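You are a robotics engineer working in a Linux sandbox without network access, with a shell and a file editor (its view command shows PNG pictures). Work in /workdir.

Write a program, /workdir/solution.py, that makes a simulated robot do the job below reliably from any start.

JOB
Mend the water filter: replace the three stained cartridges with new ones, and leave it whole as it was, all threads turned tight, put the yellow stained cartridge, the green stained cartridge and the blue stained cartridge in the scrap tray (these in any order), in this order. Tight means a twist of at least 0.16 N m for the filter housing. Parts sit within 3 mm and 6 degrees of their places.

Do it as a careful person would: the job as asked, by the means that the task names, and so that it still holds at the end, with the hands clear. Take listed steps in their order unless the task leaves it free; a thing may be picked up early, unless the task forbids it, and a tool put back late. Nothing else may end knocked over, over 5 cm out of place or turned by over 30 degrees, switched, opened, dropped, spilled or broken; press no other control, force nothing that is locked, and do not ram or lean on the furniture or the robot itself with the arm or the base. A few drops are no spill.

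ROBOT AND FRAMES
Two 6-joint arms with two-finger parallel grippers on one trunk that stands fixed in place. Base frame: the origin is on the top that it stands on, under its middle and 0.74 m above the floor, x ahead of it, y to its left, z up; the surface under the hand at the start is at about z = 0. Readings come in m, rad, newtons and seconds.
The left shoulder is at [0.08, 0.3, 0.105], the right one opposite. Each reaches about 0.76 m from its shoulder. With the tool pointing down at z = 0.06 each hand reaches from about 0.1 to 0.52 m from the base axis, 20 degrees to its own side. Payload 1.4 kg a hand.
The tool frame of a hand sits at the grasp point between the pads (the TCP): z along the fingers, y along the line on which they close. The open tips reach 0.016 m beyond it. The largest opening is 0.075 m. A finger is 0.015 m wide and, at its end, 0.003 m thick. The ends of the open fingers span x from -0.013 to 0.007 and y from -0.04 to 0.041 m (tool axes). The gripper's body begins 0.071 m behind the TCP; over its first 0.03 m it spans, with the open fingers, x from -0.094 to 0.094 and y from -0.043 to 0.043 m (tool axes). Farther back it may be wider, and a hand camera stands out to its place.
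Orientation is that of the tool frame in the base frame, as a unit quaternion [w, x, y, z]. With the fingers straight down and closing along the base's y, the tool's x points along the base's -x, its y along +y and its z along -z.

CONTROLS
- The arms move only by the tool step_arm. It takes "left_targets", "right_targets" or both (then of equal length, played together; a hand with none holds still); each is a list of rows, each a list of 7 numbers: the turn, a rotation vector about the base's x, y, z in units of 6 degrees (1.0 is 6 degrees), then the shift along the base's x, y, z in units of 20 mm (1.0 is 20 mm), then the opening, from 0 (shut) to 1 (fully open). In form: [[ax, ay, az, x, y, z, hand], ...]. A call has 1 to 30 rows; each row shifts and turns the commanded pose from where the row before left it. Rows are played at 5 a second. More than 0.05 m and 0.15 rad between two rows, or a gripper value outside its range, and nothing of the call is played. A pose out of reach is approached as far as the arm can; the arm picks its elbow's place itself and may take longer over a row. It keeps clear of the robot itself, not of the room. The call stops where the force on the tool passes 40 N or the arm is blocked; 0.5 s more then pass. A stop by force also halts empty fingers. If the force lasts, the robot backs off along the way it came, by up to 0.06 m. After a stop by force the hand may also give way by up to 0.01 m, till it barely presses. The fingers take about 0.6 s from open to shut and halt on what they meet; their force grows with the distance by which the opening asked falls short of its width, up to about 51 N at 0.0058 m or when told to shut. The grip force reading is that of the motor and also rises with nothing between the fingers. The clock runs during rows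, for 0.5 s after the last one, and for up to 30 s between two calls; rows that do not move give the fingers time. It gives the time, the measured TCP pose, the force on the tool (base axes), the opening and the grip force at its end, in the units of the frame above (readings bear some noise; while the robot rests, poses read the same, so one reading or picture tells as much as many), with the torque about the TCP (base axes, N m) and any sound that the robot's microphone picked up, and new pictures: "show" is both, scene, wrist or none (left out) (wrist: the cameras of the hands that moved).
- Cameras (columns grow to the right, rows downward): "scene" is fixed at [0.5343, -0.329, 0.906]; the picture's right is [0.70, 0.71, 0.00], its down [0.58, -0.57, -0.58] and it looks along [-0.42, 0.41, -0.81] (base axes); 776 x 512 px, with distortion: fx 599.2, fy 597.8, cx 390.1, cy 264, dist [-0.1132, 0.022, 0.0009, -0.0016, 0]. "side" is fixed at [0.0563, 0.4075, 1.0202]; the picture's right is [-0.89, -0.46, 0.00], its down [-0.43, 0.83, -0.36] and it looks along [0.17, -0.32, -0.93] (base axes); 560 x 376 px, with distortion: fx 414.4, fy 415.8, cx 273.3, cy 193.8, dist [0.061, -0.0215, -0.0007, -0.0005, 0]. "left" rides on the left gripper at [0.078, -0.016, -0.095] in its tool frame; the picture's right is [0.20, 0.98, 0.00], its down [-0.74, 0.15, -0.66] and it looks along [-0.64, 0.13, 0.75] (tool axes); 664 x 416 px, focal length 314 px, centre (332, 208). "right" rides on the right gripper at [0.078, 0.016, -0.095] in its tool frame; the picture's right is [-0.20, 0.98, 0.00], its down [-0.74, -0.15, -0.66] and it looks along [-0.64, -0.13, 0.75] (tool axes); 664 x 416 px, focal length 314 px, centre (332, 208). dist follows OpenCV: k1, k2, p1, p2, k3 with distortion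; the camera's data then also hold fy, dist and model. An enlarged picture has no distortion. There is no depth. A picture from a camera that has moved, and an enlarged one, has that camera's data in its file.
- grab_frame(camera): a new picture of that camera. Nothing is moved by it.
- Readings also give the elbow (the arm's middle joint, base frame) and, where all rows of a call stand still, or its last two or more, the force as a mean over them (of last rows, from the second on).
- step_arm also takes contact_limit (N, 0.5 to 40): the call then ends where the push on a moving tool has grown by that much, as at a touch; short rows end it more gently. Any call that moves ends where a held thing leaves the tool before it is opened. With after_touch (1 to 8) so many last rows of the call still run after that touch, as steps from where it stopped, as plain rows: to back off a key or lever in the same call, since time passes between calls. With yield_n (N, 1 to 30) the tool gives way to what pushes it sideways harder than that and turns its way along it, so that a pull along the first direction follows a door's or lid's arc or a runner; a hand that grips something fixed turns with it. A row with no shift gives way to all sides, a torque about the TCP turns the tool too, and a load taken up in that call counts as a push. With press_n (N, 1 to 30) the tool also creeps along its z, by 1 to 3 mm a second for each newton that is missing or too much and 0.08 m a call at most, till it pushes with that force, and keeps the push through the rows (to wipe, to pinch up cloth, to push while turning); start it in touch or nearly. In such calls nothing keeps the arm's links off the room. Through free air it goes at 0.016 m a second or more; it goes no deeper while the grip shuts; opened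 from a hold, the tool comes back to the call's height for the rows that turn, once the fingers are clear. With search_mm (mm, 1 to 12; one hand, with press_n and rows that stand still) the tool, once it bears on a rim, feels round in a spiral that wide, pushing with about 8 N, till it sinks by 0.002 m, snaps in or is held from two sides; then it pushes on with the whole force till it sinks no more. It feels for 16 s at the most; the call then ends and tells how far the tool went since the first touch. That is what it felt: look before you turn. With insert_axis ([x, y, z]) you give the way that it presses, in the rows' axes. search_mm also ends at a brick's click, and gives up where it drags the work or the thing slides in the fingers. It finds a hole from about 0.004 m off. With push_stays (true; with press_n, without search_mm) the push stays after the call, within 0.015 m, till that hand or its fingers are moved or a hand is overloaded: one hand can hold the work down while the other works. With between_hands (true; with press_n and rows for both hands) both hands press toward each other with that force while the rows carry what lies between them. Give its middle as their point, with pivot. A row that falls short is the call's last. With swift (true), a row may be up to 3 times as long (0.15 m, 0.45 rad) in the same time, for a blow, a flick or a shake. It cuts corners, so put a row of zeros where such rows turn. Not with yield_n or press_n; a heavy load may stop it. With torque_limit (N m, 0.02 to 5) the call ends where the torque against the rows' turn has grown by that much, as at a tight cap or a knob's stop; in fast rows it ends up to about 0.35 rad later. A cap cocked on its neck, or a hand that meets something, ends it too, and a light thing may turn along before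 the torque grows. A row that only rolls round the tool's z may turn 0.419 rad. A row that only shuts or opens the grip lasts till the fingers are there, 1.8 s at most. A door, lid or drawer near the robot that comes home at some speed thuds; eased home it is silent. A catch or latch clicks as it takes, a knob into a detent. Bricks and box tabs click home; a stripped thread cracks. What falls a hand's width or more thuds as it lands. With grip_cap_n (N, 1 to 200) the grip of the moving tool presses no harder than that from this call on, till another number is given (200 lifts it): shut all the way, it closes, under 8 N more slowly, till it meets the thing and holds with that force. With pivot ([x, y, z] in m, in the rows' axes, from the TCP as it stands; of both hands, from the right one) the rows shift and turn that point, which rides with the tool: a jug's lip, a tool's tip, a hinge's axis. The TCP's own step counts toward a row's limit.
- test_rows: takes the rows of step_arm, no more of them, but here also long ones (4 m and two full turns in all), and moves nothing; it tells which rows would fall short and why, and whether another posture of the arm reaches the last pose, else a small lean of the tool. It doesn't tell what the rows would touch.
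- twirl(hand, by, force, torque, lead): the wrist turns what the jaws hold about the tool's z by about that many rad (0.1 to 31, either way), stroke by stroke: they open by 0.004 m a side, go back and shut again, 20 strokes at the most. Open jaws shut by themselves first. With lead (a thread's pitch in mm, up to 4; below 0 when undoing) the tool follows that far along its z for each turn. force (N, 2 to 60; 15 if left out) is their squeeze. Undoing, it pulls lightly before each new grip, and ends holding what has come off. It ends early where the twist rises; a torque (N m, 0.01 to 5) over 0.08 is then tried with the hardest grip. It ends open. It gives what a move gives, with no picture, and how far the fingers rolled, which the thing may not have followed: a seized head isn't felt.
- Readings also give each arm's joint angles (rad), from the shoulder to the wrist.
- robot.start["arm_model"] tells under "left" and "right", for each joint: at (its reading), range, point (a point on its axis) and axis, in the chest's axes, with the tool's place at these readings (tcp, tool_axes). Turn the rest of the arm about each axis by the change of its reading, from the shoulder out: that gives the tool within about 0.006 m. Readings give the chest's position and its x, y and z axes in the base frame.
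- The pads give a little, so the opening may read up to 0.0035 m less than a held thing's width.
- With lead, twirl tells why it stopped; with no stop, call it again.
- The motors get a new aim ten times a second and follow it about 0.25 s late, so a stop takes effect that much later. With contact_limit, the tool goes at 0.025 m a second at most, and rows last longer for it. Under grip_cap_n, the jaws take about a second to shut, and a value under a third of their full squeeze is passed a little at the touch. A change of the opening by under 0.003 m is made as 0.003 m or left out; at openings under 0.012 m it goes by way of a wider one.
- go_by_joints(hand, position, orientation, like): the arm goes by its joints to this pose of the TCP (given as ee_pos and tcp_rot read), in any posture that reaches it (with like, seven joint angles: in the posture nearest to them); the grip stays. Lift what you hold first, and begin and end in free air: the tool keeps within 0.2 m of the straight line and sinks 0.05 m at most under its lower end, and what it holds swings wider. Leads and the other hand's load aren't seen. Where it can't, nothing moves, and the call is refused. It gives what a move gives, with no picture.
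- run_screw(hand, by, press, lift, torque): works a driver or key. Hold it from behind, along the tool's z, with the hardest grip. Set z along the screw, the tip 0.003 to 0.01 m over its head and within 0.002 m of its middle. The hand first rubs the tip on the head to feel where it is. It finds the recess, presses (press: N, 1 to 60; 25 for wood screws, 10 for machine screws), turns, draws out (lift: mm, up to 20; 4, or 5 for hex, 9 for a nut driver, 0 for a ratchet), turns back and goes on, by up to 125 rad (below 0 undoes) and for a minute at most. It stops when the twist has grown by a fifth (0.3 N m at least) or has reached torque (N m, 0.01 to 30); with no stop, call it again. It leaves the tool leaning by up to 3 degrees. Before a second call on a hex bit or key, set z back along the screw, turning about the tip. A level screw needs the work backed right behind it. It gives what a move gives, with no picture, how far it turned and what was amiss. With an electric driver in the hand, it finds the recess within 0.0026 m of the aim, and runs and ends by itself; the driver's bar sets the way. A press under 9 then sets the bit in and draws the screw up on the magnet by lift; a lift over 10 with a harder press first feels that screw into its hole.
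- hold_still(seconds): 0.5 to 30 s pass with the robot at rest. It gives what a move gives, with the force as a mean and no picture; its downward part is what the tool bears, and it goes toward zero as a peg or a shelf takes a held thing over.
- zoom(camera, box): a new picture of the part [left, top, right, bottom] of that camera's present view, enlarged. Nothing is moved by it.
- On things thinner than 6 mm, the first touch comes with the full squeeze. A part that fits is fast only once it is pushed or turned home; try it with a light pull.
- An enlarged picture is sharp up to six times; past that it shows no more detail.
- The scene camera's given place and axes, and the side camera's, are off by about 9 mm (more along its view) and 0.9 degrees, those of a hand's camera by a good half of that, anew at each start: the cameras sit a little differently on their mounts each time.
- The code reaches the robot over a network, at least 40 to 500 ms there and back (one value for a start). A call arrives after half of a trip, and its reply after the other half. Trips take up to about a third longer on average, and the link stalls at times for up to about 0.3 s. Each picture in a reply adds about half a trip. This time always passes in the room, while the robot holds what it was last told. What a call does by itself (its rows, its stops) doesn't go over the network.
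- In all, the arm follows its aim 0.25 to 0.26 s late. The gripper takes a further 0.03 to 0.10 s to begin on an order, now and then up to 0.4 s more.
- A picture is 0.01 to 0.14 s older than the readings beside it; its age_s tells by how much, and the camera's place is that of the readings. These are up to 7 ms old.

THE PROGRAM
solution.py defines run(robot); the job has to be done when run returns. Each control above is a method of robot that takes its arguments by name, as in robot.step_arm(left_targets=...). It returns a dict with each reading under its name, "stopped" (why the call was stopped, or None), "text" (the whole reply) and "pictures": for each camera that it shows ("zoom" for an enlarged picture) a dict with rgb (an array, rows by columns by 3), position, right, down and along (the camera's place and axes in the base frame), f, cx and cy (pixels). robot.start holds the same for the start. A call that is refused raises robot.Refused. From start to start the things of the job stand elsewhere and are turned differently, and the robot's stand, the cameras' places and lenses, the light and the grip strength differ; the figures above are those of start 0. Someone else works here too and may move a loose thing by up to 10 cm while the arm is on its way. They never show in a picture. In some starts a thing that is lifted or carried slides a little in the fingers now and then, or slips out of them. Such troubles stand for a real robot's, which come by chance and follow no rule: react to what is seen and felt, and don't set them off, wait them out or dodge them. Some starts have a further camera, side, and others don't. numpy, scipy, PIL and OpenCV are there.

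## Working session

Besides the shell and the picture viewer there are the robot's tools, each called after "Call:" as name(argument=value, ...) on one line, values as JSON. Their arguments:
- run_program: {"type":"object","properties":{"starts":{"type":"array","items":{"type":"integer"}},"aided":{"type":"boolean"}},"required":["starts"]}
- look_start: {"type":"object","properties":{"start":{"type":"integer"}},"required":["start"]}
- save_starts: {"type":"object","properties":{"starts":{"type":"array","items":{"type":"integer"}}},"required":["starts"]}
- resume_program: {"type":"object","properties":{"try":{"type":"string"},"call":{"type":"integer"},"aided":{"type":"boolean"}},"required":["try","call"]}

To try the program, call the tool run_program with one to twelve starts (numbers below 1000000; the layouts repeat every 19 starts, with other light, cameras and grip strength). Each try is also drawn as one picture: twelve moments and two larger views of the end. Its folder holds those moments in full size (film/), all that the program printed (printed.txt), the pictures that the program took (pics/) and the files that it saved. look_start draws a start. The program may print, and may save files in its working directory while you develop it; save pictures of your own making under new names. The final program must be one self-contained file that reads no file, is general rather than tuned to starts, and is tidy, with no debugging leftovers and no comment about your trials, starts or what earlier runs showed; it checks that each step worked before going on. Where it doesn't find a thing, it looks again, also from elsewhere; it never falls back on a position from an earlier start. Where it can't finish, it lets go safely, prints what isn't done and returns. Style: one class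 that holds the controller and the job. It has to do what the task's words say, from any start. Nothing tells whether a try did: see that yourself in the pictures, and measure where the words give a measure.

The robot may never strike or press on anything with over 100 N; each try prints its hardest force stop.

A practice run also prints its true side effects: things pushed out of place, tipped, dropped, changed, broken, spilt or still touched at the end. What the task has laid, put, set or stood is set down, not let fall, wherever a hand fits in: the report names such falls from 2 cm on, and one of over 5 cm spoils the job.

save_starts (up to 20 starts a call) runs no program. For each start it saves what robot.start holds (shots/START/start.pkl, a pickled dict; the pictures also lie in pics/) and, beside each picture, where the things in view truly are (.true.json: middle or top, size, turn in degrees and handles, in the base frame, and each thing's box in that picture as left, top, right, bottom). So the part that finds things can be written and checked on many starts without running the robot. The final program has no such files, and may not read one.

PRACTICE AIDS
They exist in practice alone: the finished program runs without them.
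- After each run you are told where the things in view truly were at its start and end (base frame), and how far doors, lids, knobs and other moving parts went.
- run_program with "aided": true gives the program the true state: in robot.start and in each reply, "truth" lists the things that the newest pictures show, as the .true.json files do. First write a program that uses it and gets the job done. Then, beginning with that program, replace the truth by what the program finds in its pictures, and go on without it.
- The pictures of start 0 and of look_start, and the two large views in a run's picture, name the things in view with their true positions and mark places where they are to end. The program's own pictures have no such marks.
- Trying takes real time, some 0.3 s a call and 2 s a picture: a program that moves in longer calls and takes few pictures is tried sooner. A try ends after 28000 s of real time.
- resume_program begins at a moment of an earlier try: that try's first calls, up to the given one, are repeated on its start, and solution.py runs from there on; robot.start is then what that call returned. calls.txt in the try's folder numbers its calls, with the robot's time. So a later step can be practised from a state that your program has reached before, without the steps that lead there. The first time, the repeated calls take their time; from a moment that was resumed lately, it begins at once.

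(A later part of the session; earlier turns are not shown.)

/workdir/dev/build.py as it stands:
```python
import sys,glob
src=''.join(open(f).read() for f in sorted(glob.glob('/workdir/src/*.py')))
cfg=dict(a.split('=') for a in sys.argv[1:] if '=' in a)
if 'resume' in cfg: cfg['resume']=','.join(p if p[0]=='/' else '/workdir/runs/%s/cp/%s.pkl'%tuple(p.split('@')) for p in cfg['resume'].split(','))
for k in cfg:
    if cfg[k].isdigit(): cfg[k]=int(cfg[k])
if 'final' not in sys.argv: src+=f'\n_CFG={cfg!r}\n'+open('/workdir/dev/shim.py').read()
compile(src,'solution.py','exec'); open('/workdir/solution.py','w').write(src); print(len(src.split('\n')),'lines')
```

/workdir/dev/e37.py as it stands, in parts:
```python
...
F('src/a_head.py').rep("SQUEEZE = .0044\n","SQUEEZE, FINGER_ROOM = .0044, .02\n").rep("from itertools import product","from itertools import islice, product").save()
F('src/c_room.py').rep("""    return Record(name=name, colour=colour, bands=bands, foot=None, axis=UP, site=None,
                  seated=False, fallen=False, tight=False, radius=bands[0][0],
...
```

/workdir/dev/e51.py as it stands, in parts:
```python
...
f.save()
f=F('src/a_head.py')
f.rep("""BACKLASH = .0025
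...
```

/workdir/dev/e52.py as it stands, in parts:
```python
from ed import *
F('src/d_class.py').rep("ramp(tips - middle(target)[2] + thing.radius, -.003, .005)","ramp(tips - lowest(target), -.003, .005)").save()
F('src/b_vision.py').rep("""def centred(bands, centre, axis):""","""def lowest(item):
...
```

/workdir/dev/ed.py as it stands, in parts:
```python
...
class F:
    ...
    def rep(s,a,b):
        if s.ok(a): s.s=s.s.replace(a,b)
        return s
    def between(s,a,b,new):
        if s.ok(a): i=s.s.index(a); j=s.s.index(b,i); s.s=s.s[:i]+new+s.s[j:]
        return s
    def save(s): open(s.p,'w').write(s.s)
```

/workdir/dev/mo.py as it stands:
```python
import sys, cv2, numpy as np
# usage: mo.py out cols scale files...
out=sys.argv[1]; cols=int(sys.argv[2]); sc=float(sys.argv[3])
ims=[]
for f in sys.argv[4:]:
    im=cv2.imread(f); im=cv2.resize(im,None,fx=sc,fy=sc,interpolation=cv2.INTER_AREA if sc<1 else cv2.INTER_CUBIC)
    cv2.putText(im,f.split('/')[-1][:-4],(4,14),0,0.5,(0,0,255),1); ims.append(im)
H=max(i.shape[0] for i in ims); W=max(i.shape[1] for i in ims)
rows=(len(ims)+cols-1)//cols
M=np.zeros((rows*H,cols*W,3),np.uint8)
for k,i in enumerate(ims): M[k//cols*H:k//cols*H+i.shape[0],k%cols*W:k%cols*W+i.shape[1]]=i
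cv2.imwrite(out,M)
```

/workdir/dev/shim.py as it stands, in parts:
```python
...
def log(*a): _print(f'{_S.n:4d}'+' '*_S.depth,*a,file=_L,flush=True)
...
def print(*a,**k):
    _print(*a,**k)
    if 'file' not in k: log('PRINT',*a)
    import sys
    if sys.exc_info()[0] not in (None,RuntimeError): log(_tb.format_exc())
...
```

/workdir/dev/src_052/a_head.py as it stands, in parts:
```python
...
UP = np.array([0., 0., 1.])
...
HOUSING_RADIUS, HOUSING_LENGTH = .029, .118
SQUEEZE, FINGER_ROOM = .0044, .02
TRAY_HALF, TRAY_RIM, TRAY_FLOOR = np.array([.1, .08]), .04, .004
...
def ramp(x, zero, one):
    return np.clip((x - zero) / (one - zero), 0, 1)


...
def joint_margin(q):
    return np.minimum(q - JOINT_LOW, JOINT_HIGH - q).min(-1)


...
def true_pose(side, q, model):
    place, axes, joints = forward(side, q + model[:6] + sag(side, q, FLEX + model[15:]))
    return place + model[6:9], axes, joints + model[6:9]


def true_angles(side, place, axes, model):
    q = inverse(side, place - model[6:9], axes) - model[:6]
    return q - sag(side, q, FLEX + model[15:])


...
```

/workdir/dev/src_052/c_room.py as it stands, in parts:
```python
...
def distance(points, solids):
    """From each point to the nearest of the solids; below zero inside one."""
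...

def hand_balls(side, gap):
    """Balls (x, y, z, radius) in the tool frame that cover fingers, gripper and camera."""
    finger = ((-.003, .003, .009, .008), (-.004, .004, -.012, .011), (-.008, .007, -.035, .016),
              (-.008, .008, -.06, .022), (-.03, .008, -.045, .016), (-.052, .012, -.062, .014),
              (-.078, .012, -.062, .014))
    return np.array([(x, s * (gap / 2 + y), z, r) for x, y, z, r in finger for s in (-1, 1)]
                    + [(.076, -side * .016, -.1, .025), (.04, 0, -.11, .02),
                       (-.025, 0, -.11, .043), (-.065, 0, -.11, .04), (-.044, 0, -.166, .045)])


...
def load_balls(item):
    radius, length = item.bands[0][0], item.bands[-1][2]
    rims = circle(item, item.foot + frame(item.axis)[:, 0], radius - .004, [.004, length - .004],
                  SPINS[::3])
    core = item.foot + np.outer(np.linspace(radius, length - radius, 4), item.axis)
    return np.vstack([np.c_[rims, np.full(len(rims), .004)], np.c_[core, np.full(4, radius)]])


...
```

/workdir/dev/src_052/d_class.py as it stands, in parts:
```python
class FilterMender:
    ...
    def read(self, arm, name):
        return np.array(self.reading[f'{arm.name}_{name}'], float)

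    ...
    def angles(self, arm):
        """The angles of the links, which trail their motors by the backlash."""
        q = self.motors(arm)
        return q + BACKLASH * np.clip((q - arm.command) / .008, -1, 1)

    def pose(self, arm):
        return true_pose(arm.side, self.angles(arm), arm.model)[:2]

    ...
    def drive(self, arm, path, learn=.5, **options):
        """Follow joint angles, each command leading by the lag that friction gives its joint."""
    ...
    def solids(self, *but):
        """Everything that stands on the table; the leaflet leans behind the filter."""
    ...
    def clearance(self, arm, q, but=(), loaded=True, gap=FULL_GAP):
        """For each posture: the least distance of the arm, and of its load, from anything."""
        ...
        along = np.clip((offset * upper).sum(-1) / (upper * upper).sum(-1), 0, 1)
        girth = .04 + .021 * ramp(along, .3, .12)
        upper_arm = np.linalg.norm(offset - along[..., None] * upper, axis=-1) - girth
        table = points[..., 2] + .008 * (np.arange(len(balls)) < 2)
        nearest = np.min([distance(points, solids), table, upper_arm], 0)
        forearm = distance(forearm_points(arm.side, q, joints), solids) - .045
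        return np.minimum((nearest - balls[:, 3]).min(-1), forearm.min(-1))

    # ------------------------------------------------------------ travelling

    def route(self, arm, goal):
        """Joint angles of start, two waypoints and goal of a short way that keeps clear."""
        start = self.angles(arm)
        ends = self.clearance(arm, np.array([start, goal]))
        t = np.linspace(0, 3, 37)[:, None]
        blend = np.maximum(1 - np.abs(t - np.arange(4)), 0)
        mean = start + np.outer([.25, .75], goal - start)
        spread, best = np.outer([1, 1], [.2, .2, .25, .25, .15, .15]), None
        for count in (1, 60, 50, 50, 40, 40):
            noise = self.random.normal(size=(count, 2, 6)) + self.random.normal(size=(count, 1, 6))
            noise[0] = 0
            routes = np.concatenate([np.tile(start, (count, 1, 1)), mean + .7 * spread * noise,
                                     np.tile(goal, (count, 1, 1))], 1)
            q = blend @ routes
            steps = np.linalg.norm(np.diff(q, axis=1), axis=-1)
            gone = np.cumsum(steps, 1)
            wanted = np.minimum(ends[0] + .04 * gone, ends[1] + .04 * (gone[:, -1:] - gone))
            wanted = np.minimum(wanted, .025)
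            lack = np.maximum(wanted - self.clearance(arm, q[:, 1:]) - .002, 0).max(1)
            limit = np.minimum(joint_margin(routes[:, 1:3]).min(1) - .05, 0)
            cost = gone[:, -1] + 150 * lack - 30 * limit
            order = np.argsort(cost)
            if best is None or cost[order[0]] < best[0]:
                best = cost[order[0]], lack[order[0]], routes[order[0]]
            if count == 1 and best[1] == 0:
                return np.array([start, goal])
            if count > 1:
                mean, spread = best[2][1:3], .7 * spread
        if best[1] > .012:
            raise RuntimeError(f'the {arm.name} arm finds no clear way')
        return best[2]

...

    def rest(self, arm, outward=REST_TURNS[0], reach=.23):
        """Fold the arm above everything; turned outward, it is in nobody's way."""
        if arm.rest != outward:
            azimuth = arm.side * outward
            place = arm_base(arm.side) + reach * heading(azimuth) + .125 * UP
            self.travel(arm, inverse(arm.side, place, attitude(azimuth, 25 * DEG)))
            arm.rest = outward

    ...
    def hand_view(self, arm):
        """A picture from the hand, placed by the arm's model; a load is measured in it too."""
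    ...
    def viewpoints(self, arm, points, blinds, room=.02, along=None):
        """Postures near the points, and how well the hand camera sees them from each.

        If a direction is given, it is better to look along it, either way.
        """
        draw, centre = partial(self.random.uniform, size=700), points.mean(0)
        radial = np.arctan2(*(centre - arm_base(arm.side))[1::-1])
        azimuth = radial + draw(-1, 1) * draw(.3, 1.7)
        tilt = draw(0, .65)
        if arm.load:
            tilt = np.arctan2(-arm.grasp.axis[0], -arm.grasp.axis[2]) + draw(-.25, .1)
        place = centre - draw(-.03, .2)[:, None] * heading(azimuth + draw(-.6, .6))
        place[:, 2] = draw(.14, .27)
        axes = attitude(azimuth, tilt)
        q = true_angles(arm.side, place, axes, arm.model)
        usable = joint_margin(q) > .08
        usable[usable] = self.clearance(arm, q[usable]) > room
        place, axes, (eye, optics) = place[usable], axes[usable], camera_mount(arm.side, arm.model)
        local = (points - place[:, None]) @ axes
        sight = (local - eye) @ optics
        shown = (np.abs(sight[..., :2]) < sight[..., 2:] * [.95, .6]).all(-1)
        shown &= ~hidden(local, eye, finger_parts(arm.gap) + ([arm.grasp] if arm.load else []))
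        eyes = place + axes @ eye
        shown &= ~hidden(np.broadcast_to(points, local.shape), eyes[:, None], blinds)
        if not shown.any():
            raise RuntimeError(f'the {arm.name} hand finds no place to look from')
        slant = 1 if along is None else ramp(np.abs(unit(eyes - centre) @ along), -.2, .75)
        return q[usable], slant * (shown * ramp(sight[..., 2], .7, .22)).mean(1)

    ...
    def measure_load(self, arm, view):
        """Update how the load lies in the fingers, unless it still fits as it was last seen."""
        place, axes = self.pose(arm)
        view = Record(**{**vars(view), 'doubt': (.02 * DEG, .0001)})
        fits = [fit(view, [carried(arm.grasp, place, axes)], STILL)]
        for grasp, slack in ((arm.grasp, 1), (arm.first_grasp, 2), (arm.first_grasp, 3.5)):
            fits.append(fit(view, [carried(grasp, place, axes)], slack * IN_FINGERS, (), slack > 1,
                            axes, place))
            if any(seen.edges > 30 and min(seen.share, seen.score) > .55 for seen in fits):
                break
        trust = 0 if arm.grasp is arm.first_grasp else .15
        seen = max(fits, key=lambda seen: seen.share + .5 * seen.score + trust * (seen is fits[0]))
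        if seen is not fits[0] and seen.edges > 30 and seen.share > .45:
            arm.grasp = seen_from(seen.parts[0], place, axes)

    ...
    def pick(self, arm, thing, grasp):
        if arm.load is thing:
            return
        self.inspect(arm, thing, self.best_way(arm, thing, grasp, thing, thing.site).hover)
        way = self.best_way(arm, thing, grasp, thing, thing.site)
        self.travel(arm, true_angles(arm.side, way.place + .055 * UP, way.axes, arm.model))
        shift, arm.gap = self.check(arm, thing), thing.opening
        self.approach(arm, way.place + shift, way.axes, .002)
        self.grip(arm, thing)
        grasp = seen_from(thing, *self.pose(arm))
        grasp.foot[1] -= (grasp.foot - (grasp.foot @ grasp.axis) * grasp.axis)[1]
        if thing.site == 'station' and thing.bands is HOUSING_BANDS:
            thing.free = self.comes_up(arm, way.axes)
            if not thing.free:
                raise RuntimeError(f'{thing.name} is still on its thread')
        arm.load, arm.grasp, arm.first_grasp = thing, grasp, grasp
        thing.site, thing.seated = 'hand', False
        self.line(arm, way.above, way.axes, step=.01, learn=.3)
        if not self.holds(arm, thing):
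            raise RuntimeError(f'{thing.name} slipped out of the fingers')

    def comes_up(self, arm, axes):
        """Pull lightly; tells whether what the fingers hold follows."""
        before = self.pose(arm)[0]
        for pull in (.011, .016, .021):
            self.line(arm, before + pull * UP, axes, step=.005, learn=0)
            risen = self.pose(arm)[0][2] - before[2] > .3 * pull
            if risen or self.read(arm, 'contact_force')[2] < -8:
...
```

View /tmp/m1.png

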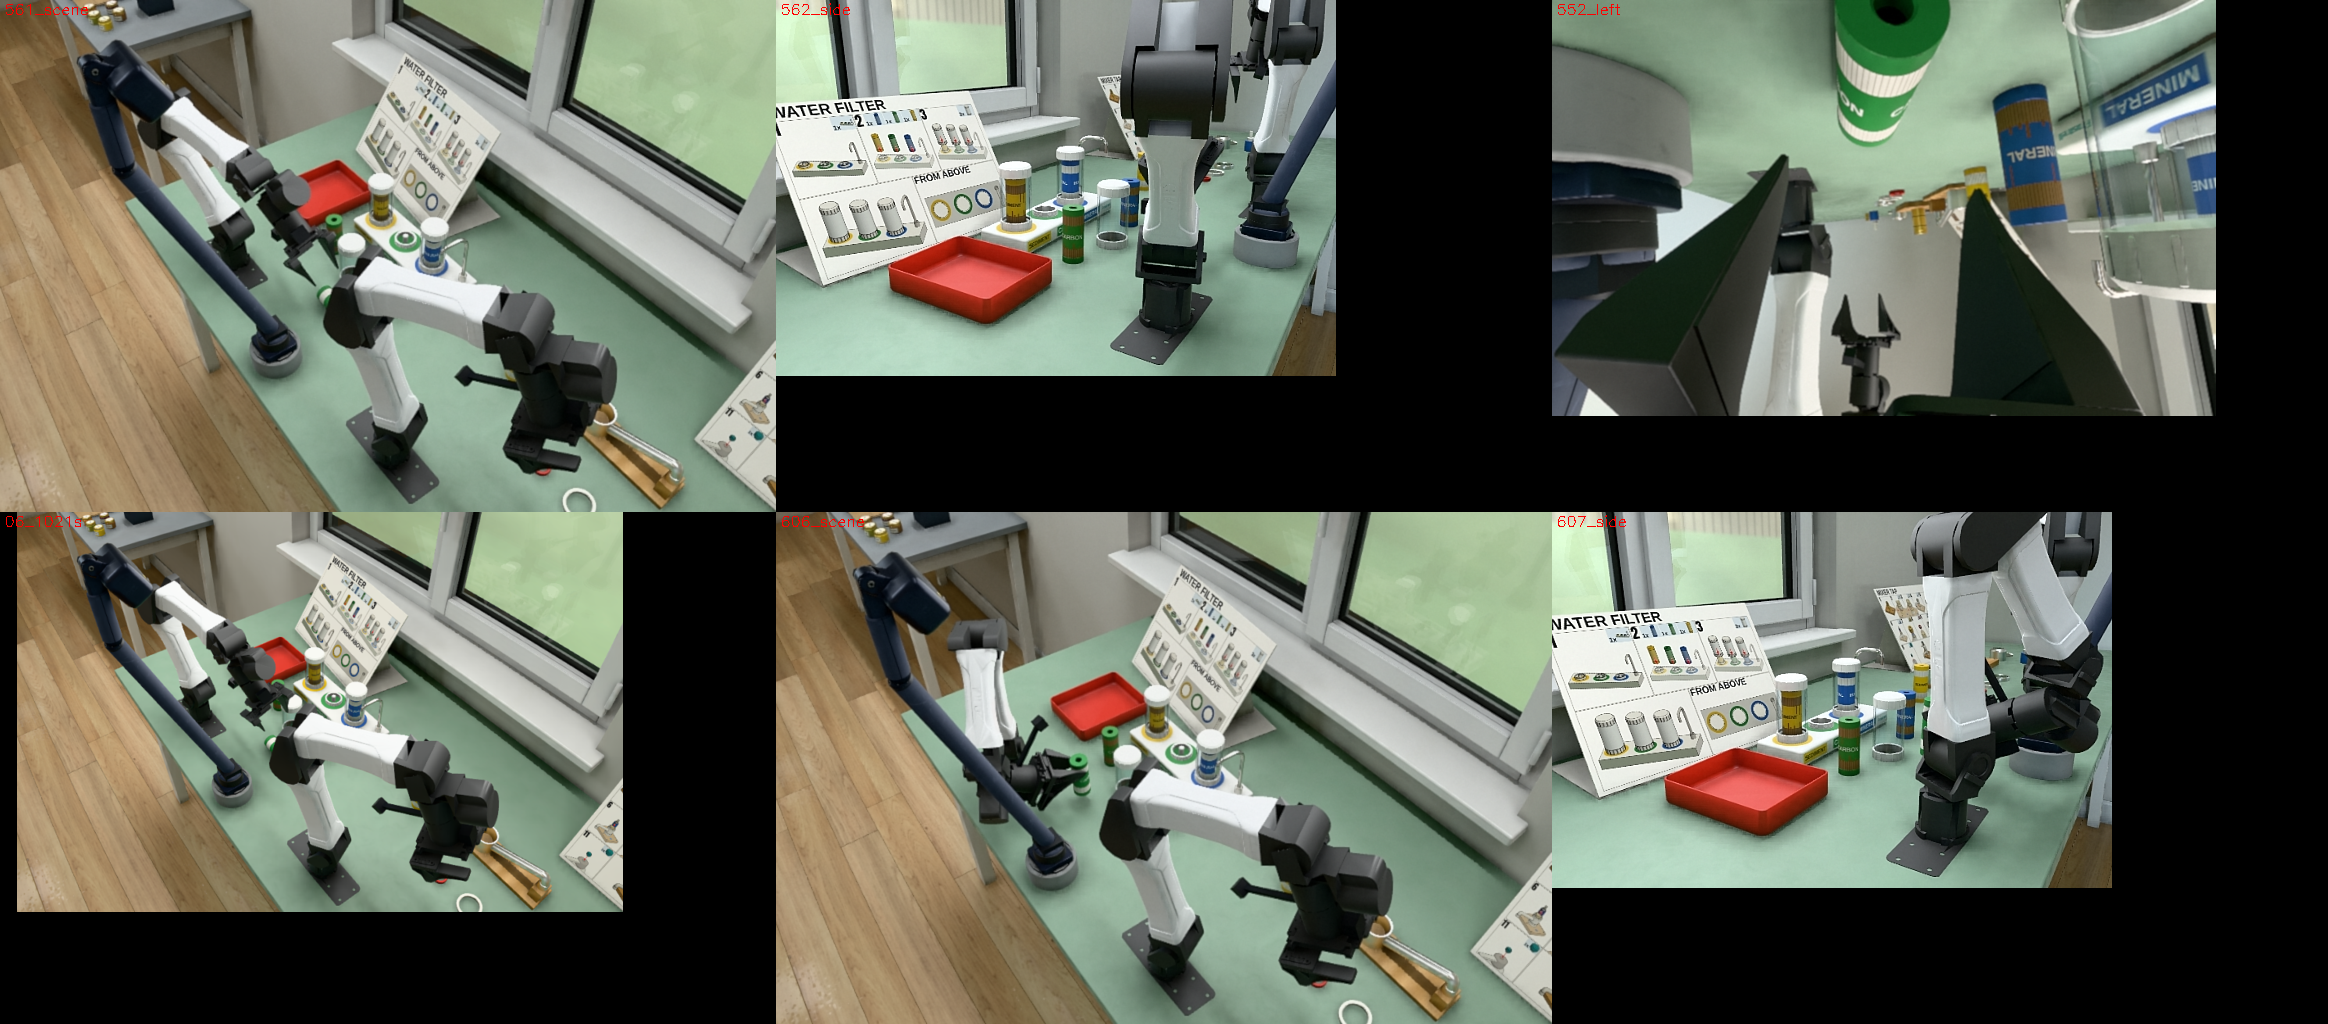

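```bash
cd /workdir/runs/055_start168 && python ../../dev/mo.py /tmp/m2.png 2 .8 fits/0637_0.jpg fits/0639_0.jpg fits/0641_0.jpg fits/0646_2.jpg && cd /workdir && python - <<'EOF'
import re,glob,numpy as np
# slides seen in all recent logs: load grip offsets
for f in sorted(glob.glob('/workdir/runs/0[45]*/log.txt')):
    L=open(f).read().split('\n'); last=None; out=[]
    for l in L:
        if '> pick' in l: last=None; what=l.split('pick')[1][:32]
        m=re.search(r'= load \S+ grip \[(.*?)\] tilt (\S+) (\S+)',l)
        if m:
            g=np.array(m[1].split(),float); n=np.linalg.norm(g)
            if (last is None and n>9 and 'part[-' not in what) or (last is not None and np.linalg.norm(g-last)>7): out.append((l.split()[0],'first' if last is None else 'later',what[1:].split('the ')[1][:14],round(n)))
            last=g
    if out and len(L)>600: print(f[14:27],out[:5])
EOF
```

```text
043_start88/l [('439', 'later', 'housing of ', 5)]
047_start119/ [('182', 'first', 'blue stained c', 35)]
047_start123/ [('494', 'first', 'yellow stained', 30)]
048_start125/ [('330', 'first', 'housing of ', 11), ('535', 'first', 'new yellow car', 21)]
048_start126/ [('644', 'first', 'blue stained c', 28)]
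048_start131/ [('609', 'first', 'blue stained c', 20)]
048_start166/ [('336', 'first', 'new green cart', 11), ('542', 'first', 'new yellow car', 21)]
050_start129/ [('438', 'first', 'new green cart', 53)]
055_start168/ [('646', 'first', 'blue stained c', 29)]
055_start170/ [('161', 'first', 'blue stained c', 37)]
055_start171/ [('211', 'later', 'housing of ', 23)]
055_start172/ [('158', 'first', 'blue stained c', 21), ('359', 'first', 'new green cart', 13)]
```

View /tmp/m2.png

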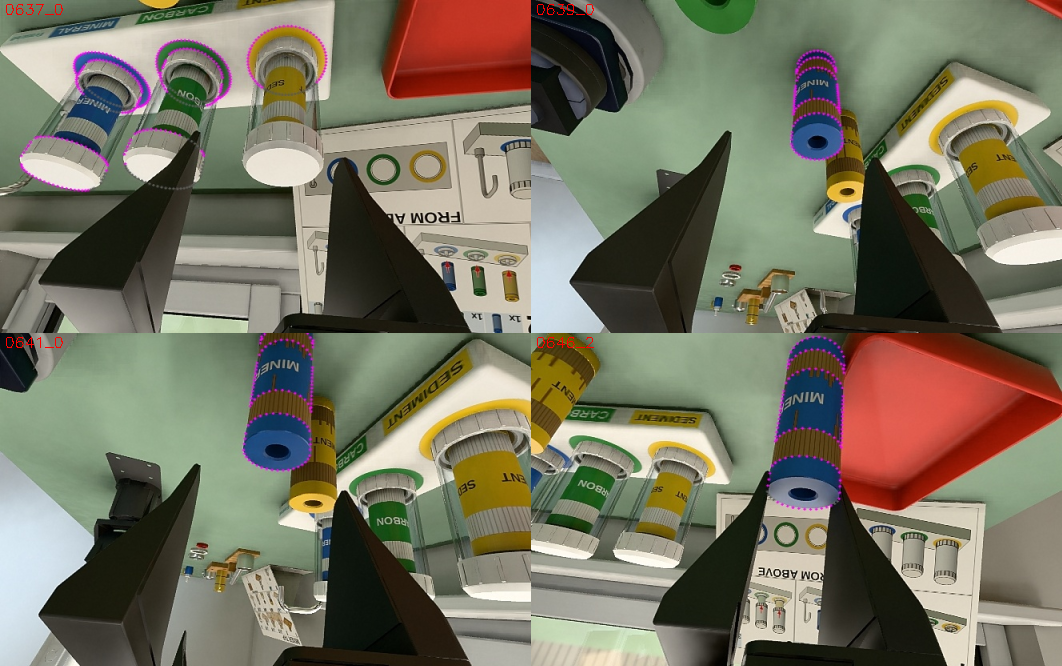

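```bash
cd /workdir && for x in 047_start119:182 047_start123:494 048_start126:644 048_start131:609 055_start170:161 055_start172:158 048_start125:535 055_start171:211; do r=${x%:*}; n=${x#*:}; echo "== $x"; awk -v n=$n '$1<=n && $1>=n-9' runs/$r/log.txt | grep "grip\|line\|travel" | tail -5 | sed 's/e=\[.*M=/M=/; s/TRUE.*//' | cut -c1-110; done; grep -B4 "left the tool; the commanded pose is now the measured one \[" runs/055_start1{67,72}/log.txt | cut -c1-120; grep -n "^ *[0-9]* > [a-z_]* " runs/055_start178/log.txt | cut -d: -f2 | awk '{printf "%s %s; ", $1,$3}'
```

```text
== 047_start119:182
 178   line l [393.   -7.1 106.8] M=[9. 6. 9.] gap=56.1 gf=0
 179   = grip F=[ 5.1 -5.1  1.3] M=[6. 3. 4.] gap=35.5 gf=32
 180   line l [395.3  -5.8 166.8] M=[-2. -4.  5.] gap=35.1 gf=32
 181   travel l [250.2 -51.  130.3] az -75 tilt 25 e=[-2.6  3.3 -3.6] clr 40
 182   = load None grip [16.1  0.2 31. ] tilt 25.7 -0.2 
== 047_start123:494
 490   line l [393.1 186.9 107.1] M=[ 5.  7. 12.] gap=55.8 gf=0
 491   = grip F=[ 0.6 -0.4  3.6] M=[18.  8.  8.] gap=36.3 gf=33
 492   line l [392.2 187.  167.1] M=[-7. -6. -9.] gap=35.4 gf=27
 493   travel l [150.  -25.  133.2] az -75 tilt 25 e=[-0.3  1.1 -2.8] clr 58
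 494   = load None grip [15.4 -0.6 25.7] tilt 25.6 2.1 
== 048_start126:644
 640   line l [202.9 123.7  73. ] M=[10. -1.  4.] gap=56.0 gf=0
 641   = grip F=[-2.  -1.9  6.3] M=[18.  6.  5.] gap=35.5 gf=30
 642   line l [203.7 123.9 133. ] M=[-3. -5.  7.] gap=35.4 gf=29
 643  travel l [198.3 252.6 144.6] az 17 tilt 28 e=[-2.2  2.4 -0.7] clr 32
 644  = load None grip [ 9.8  0.5 26.3] tilt 25.4 -1.1 
== 048_start131:609
 605   line l [152.6  48.5  74.5] M=[10.  0. 10.] gap=55.8 gf=0
 606   = grip F=[-1.6  1.2  5. ] M=[21. -5.  9.] gap=35.4 gf=32
 607   line l [152.2  48.5 134.5] M=[-13.   0.  -7.] gap=35.4 gf=32
 608  travel l [210.1 349.9 175. ] az -3 tilt 28 e=[-2.3  0.4 -0.8] clr 40
 609  = load None grip [11.1  0.3 16.4] tilt 25.0 -0.3 
== 055_start170:161
 157   line l [284.9 -56.7 107.2] M=[9. 2. 9.] gap=55.7 gf=0
 158   = grip F=[ 2.2 -4.   0.8] M=[ 5.  0. 11.] gap=35.8 gf=38
 159   line l [287.5 -56.5 167.2] M=[-17.   0.   4.] gap=34.9 gf=32
 160   travel l [149.9  75.3 132.2] az -60 tilt 25 e=[-2.   4.9 -2.6] clr 60
 161   = load None grip [18.1 -0.  32.3] tilt 25.7 -0.5
== 055_start172:158
 154   line l [397.7  -3.7 106.9] M=[10.  5.  9.] gap=55.8 gf=0
 155   = grip F=[ 4.7 -4.3  2. ] M=[10.  3.  9.] gap=35.7 gf=36
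 156   line l [398.5  -3.8 166.9] M=[-11.   4.   0.] gap=35.4 gf=37
 157   travel l [250.9 149.2 132.3] az -45 tilt 25 e=[-1.   1.9  2.6] clr 47
 158   = load None grip [ 0.9  0.3 20.5] tilt 32.1 -0.4
== 048_start125:535
 531   line l [275.4 -70.   73.8] M=[ 5. -5.  6.] gap=55.9 gf=0
 532   = grip F=[-1.   3.   3.5] M=[-6. -4.  5.] gap=35.5 gf=45
 533   line l [278.2 -69.2 133.8] M=[ -2. -10.  -8.] gap=35.2 gf=34
 534   travel l [303.3 237.5 156.2] az -29 tilt 40 e=[-2.4 -3.9  0.3] clr 45
 535   = load None grip [12.6  0.3 16.6] tilt 39.6 -0.1 
== 055_start171:211
 207   travel l [279.1 131.3 180.9] az -14 tilt 17 e=[-0.2 -0.2 -0. ] clr 28
 208   = load None grip [-0.1  0.5 -3.3] tilt 30.1 0.6
 209   travel l [348.7  -2.  243.1] az -45 tilt 30 e=[ 2.2 -3.8 -1.2] clr 12
 210    line l [348.7  -2.  153.1] M=[13.  9. 10.] gap=56.4 gf=29
 211    = load None grip [13.4  0.7 19. ] tilt 40.1 -2.2
runs/055_start167/log.txt- 685   = check [-0.8  2.1  0. ] 
runs/055_start167/log.txt- 686   line l [152.3 -53.2  77.5] e=[-1.4 -0.6  1.4] er=[ 0.  -0.  -0.2] F=[-0.7 -0.9  2. ] M=
runs/055_start167/log.txt- 687   = grip F=[-0.7 -0.2  6.8] M=[14.  3.  3.] gap=36.4 gf=29
runs/055_start167/log.txt- 688   line l [153.1 -55.3 137.5] e=[-0.3  2.8 -5.5] er=[ 1.   0.5 -0. ] F=[ 0.4  0.3 -4.1] M=
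runs/055_start167/log.txt: 689   !! step_arm stopped in row 9 (left hand): the held thing left the tool; the commanded p
--
runs/055_start172/log.txt- 496   = check [-0.3  0.1  0. ] 
runs/055_start172/log.txt- 497   line l [398.  186.  145.1] e=[ 0.5 -1.3  0.7] er=[ 0.1 -0.2  0.2] F=[ 3.5 -1.9  0.9] M=
runs/055_start172/log.txt- 498   = grip F=[ 3.1 -2.1  2.1] M=[5. 8. 3.] gap=56.8 gf=35
runs/055_start172/log.txt- 499   line l [398.4 184.6 156.6] e=[-1.1  0.4 -3.8] er=[0.  0.9 0.2] F=[-4.2  0.7 -4.6] M=[  
runs/055_start172/log.txt: 500    !! step_arm stopped in row 7 (left hand): the held thing left the tool; the commanded 
16 calibrate; 30 calibrate; 70 unscrew; 147 park; 166 park; 185 transfer; 206 transfer; 225 tighten; 277 unscrew; 316 park; 336 park; 354 transfer; 375 transfer; 400 transfer; 420 tighten; 524 unscrew; 563 park; 582 park; 600 transfer; 623 transfer; 644 tighten; 748 transfer; 766 transfer; 784 transfer; 
```

```bash
cd /workdir && cat > dev/e53.py <<'EOF'
from ed import *
f=F('src/d_class.py')
f.rep("""    # ------------------------------------------------------------ travelling
""","""    def room_to_slide(self, arm, q):
        \"\"\"For each posture: the least distance of the load from anything, should it slide down.\"\"\"
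        if not arm.load:
            return np.ones(q.shape[:-1])
        (place, axes, _), balls = true_pose(arm.side, q, arm.model), load_balls(arm.grasp)
        points = place[..., None, :] + balls[:, :3] @ np.swapaxes(axes, -1, -2) - SLIDE * UP
        return (np.minimum(distance(points, self.solids()), points[..., 2]) - balls[:, 3]).min(-1)

    # ------------------------------------------------------------ travelling
""")
f.rep("""        ends = self.clearance(arm, np.array([start, goal]))
""","")
f.between("            steps = np.linalg.norm(np.diff(q, axis=1), axis=-1)","            if count > 1:","""            gone = np.cumsum(np.linalg.norm(np.diff(q, axis=1, prepend=q[:, :1]), axis=-1), 1)
            lack = shortfall(self.clearance(arm, q), gone, .025)
            risk = shortfall(self.room_to_slide(arm, q), gone, .005)
            limit = np.minimum(joint_margin(routes[:, 1:3]).min(1) - .05, 0)
            cost = gone[:, -1] + 150 * lack + 60 * risk - 30 * limit
            i = cost.argmin()
            if best is None or cost[i] < best[0]:
                best = cost[i], lack[i], routes[i]
            if count == 1 and lack[i] + risk[i] == 0:
                return np.array([start, goal])
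""")
f.rep("""    def rest(self, arm, outward""","""    def rise_clear(self, arm):
        \"\"\"Go straight up until arm and load are in free air, as far as the arm can.\"\"\"
        place, axes = self.pose(arm)
        q = true_angles(arm.side, place + np.outer(np.arange(1, 13) * .01, UP), axes, arm.model)
        q = np.vstack([self.angles(arm), q[np.cumprod(joint_margin(q) > .04) > 0]])
        self.drive(arm, q[:np.minimum(self.clearance(arm, q), .02).argmax() + 1], learn=0)

    def rest(self, arm, outward""")
f.rep("""            place, axes = self.pose(arm)
            q = true_angles(arm.side, place + np.outer(np.arange(1, 13) * .01, UP), axes, arm.model)
            q = np.vstack([self.angles(arm), q[np.cumprod(joint_margin(q) > .04) > 0]])
            self.drive(arm, q[:np.minimum(self.clearance(arm, q), .02).argmax() + 1], learn=0)
""","""            self.rise_clear(arm)
""")
f.rep("""        return q[usable], slant * (shown""","""        safe = ramp(self.room_to_slide(arm, q[usable]), -.03, .003)
        return q[usable], slant * safe * (shown""")
f.rep("""            raise RuntimeError(f'{thing.name} slipped out of the fingers')

    def comes_up""","""            raise RuntimeError(f'{thing.name} slipped out of the fingers')
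        self.hand_view(arm)
        if np.linalg.norm(arm.grasp.foot - grasp.foot) > .007:
            self.rise_clear(arm)
        else:
            arm.grasp = grasp

    def comes_up""")
f.save()
F('src/a_head.py').rep("SQUEEZE, FINGER_ROOM = .0044, .02","SQUEEZE, FINGER_ROOM, SLIDE = .0044, .02, .035").save()
F('src/c_room.py').rep("""def hand_balls(side, gap):""","""def shortfall(room, gone, wanted):
    \"\"\"For each way: how far its room falls short of that wanted, or near its ends, of theirs.\"\"\"
    ends = np.minimum(room[:, :1] + .04 * gone, room[:, -1:] + .04 * (gone[:, -1:] - gone))
    return np.maximum(np.minimum(ends, wanted) - room - .002, 0).max(1)


def hand_balls(side, gap):""").save()
EOF
cd dev && cat ed.py && python e53.py && cd .. && grep -n "def route" -A30 src/d_class.py && python dev/build.py resume=055_start168@637,055_start170@149,055_start171@194 && python dev/lint.py; grep -- "----" runs/055_start170/log.txt | head -9 | awk '{printf "%s ",$1}'; grep "^ *[0-9]* > [a-z_]* " runs/055_start171/log.txt | head -8; grep "^ *[0-9]* > [a-z_]* " runs/055_start170/log.txt | head -6
```

```text
"""edit helper: from ed import *  (misses are reported, not fatal)"""
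class F:
    def __init__(s,p): s.p='/workdir/'+p; s.s=open(s.p).read()
    def ok(s,a):
        if s.s.count(a)!=1: print('MISS',s.p,s.s.count(a),repr(a[:90]))
        return s.s.count(a)==1
    def rep(s,a,b):
        if s.ok(a): s.s=s.s.replace(a,b)
        return s
    def between(s,a,b,new):
        if s.ok(a): i=s.s.index(a); j=s.s.index(b,i); s.s=s.s[:i]+new+s.s[j:]
        return s
    def save(s): open(s.p,'w').write(s.s)
216:    def route(self, arm, goal):
217-        """Joint angles of start, two waypoints and goal of a short way that keeps clear."""
218-        start = self.angles(arm)
219-        t = np.linspace(0, 3, 37)[:, None]
220-        blend = np.maximum(1 - np.abs(t - np.arange(4)), 0)
221-        mean = start + np.outer([.25, .75], goal - start)
222-        spread, best = np.outer([1, 1], [.2, .2, .25, .25, .15, .15]), None
223-        for count in (1, 60, 50, 50, 40, 40):
224-            noise = self.random.normal(size=(count, 2, 6)) + self.random.normal(size=(count, 1, 6))
225-            noise[0] = 0
226-            routes = np.concatenate([np.tile(start, (count, 1, 1)), mean + .7 * spread * noise,
227-                                     np.tile(goal, (count, 1, 1))], 1)
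228-            q = blend @ routes
229-            gone = np.cumsum(np.linalg.norm(np.diff(q, axis=1, prepend=q[:, :1]), axis=-1), 1)
230-            lack = shortfall(self.clearance(arm, q), gone, .025)
231-            risk = shortfall(self.room_to_slide(arm, q), gone, .005)
232-            limit = np.minimum(joint_margin(routes[:, 1:3]).min(1) - .05, 0)
233-            cost = gone[:, -1] + 150 * lack + 60 * risk - 30 * limit
234-            i = cost.argmin()
235-            if best is None or cost[i] < best[0]:
236-                best = cost[i], lack[i], routes[i]
237-            if count == 1 and lack[i] + risk[i] == 0:
238-                return np.array([start, goal])
239-            if count > 1:
240-                mean, spread = best[2][1:3], .7 * spread
241-        if best[1] > .012:
242-            raise RuntimeError(f'the {arm.name} arm finds no clear way')
243-        return best[2]
244-
245-    def travel(self, arm, goal):
246-        route = self.route(arm, goal)
2120 lines
4 16 30 45 52 72 127 149 168   23 > calibrate left
  37 > calibrate right
  80 > unscrew the housing of the blue station
 137 > park the housing of the blue station station
 157 > park the blue stained cartridge tray
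 176 > transfer the new blue cartridge station
 199 > transfer the housing of the blue station station
 225 > tighten the housing of the blue station
  16 > calibrate left
  30 > calibrate right
  72 > unscrew the housing of the blue station
 127 > park the housing of the blue station station
 149 > park the blue stained cartridge tray
 168 > transfer the new blue cartridge station
```

Call:
resume_program(try="055_start168", call=637)

```text
start 168: the program ran to its end; ended at 1693 s after 64 calls; force stops 0; side effects: none; picture: runs/056_start168/film.png
truly, at the start (base frame, m): filter cartridge middle [0.442, -0.309, 0.048], turned 11.0 degrees; filter cartridge middle [0.279, -0.364, 0.048], turned 22.0 degrees; filter cartridge middle [0.239, -0.214, 0.048], turned 28.0 degrees; filter housing middle [0.345, 0.037, 0.093], turned -90.0 degrees; filter housing middle [0.345, -0.058, 0.093], turned -90.0 degrees; filter housing middle [0.345, -0.153, 0.093], turned -90.0 degrees; stained cartridge middle [0.345, 0.037, 0.082], turned -90.0 degrees; stained cartridge middle [0.345, -0.058, 0.082], turned -90.0 degrees; stained cartridge middle [0.345, -0.153, 0.082], turned -90.0 degrees; filter scrap top [0.295, 0.215, 0.004], turned -90.0 degrees; leaflet middle [0.557, 0.245, 0.133], turned -84.0 degrees; scrap tray middle [0.295, 0.215, 0.02], turned -90.0 degrees; filter base middle [0.345, -0.085, 0.085], turned -90.0 degrees; limiter ring middle [0.205, -0.635, 0.005], turned -90.0 degrees; swivel spout middle [0.345, -0.713, 0.052], turned 0.0 degrees; spout rest middle [0.345, -0.713, 0.023], turned 0.0 degrees
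truly, at the end (base frame, m): filter cartridge middle [0.344, 0.036, 0.082], turned 63.0 degrees; filter cartridge middle [0.344, -0.058, 0.082], turned 100.0 degrees; filter cartridge middle [0.344, -0.153, 0.082], turned -12.0 degrees; filter housing middle [0.344, 0.037, 0.093], turned 77.0 degrees; filter housing middle [0.345, -0.058, 0.093], turned 107.0 degrees; filter housing middle [0.345, -0.153, 0.093], turned 112.0 degrees; stained cartridge middle [0.28, 0.185, 0.052], turned -105.0 degrees; stained cartridge middle [0.358, 0.25, 0.052], turned 29.0 degrees; stained cartridge middle [0.248, 0.251, 0.052], turned 76.0 degrees; filter scrap top [0.295, 0.215, 0.004], turned -90.0 degrees; limiter ring middle [0.205, -0.635, 0.005], turned -90.0 degrees; glide ring middle [0.205, -0.725, 0.004], turned -90.0 degrees; swivel spout middle [0.345, -0.713, 0.052], turned 0.0 degrees; spout rest middle [0.345, -0.713, 0.023], turned 0.0 degrees; foot ring middle [0.205, -0.825, 0.006], turned -90.0 degrees; scrap tray middle [0.295, 0.215, 0.02], turned -90.0 degrees
The job is done.
```

```bash
cd /workdir && grep -v "findings" runs/056_start168/log.txt | sed -n 9,32p | cut -c1-150
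```

```text
 639     = the blue stained cartridge table seated False foot [176.4  24.1   1.1] tilt 0.0 hd -6
 639    = the blue stained cartridge table seated False foot [176.4  24.1   1.1] tilt 0.0 hd -6
 640   travel l [176.4  24.1 129.1] az -81 tilt 25 e=[-0.6  1.6  0. ] clr 27
 641    fit n1 w0 edges 68 share 0.69 score 0.92 d=[-0.2  0.4  0. ] cam [ 0.  -0.   0.4] [ 0. -0.  0.]
 641   = check [-0.2  0.4  0. ] 
 642   line l [176.2  24.5  74.1] e=[-0.   0.1  0.1] er=[ 0.2 -0.1 -0.1] F=[-1.5 -0.7  2.1] M=[12.  1.  5.] gap=55.8 gf=0
 643   = grip F=[-2.1 -0.9  6.3] M=[20. -7.  5.] gap=36.0 gf=42
 644   line l [176.4  24.1 134.1] e=[ 2.4  1.6 -0.2] er=[ 0.1 -0.2  0. ] F=[-0.3  0.2 -3.3] M=[-10.   3.   2.] gap=34.7 gf=33
 645    fit n1 w0 edges 17 share 0.17 score 0.20 d=[0. 0. 0.] cam [0. 0. 0.] [ 0. -0.  0.]
 645    fit n1 w0 edges 15 share 0.16 score 0.20 d=[-0.6  1.4  1.4] cam [-0.  0. -0.] [ 0. -0.  0.]
 645    fit n1 w1 edges 79 share 0.72 score 0.95 d=[  0.7  -1.4 -36.2] cam [-0.  0.  0.] [-0. -0. -0.]
 645   = load None grip [13.4  0.4 34.1] tilt 26.1 -0.1
 647  travel l [164.4 209.1 173. ] az -22 tilt 15 e=[-2.8  1.2 -1.2] clr 35
 648   fit n1 w0 edges 69 share 0.63 score 0.72 d=[0. 0. 0.] cam [-0.  0. -0.] [0. 0. 0.]
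 648   fit n1 w0 edges 69 share 0.63 score 0.72 d=[ 0.1  0.  -0. ] cam [ 0.  0. -0.] [ 0. -0.  0.]
 648  = load None grip [13.4  0.4 34.1] tilt 26.1 -0.1
 648  = tray True [292. 213.   0.] 0 []
 648  = plan (0.92,left,part[45.5  0.6 99.7],part[238. 249.   4.])
 648  > set_down left part[238. 249.   4.] tray
 649   travel l [235.2 247.9 173.5] az 15 tilt 26 e=[ 0.3 -0.4 -2.9] clr 36
 650    fit n1 w0 edges 66 share 0.61 score 0.71 d=[0. 0. 0.] cam [-0. -0. -0.] [-0.  0.  0.]
 650    fit n1 w0 edges 64 share 0.59 score 0.71 d=[0.  0.1 0.2] cam [-0.  0. -0.] [0. 0. 0.]
 650   = load None grip [13.4  0.4 34.1] tilt 26.1 -0.1
 650   = tray True [283. 216.   0.] 0 []
```

```bash
cd /workdir; cp -r src dev/src_053; python dev/build.py noside=2
```

```text
2120 lines
```

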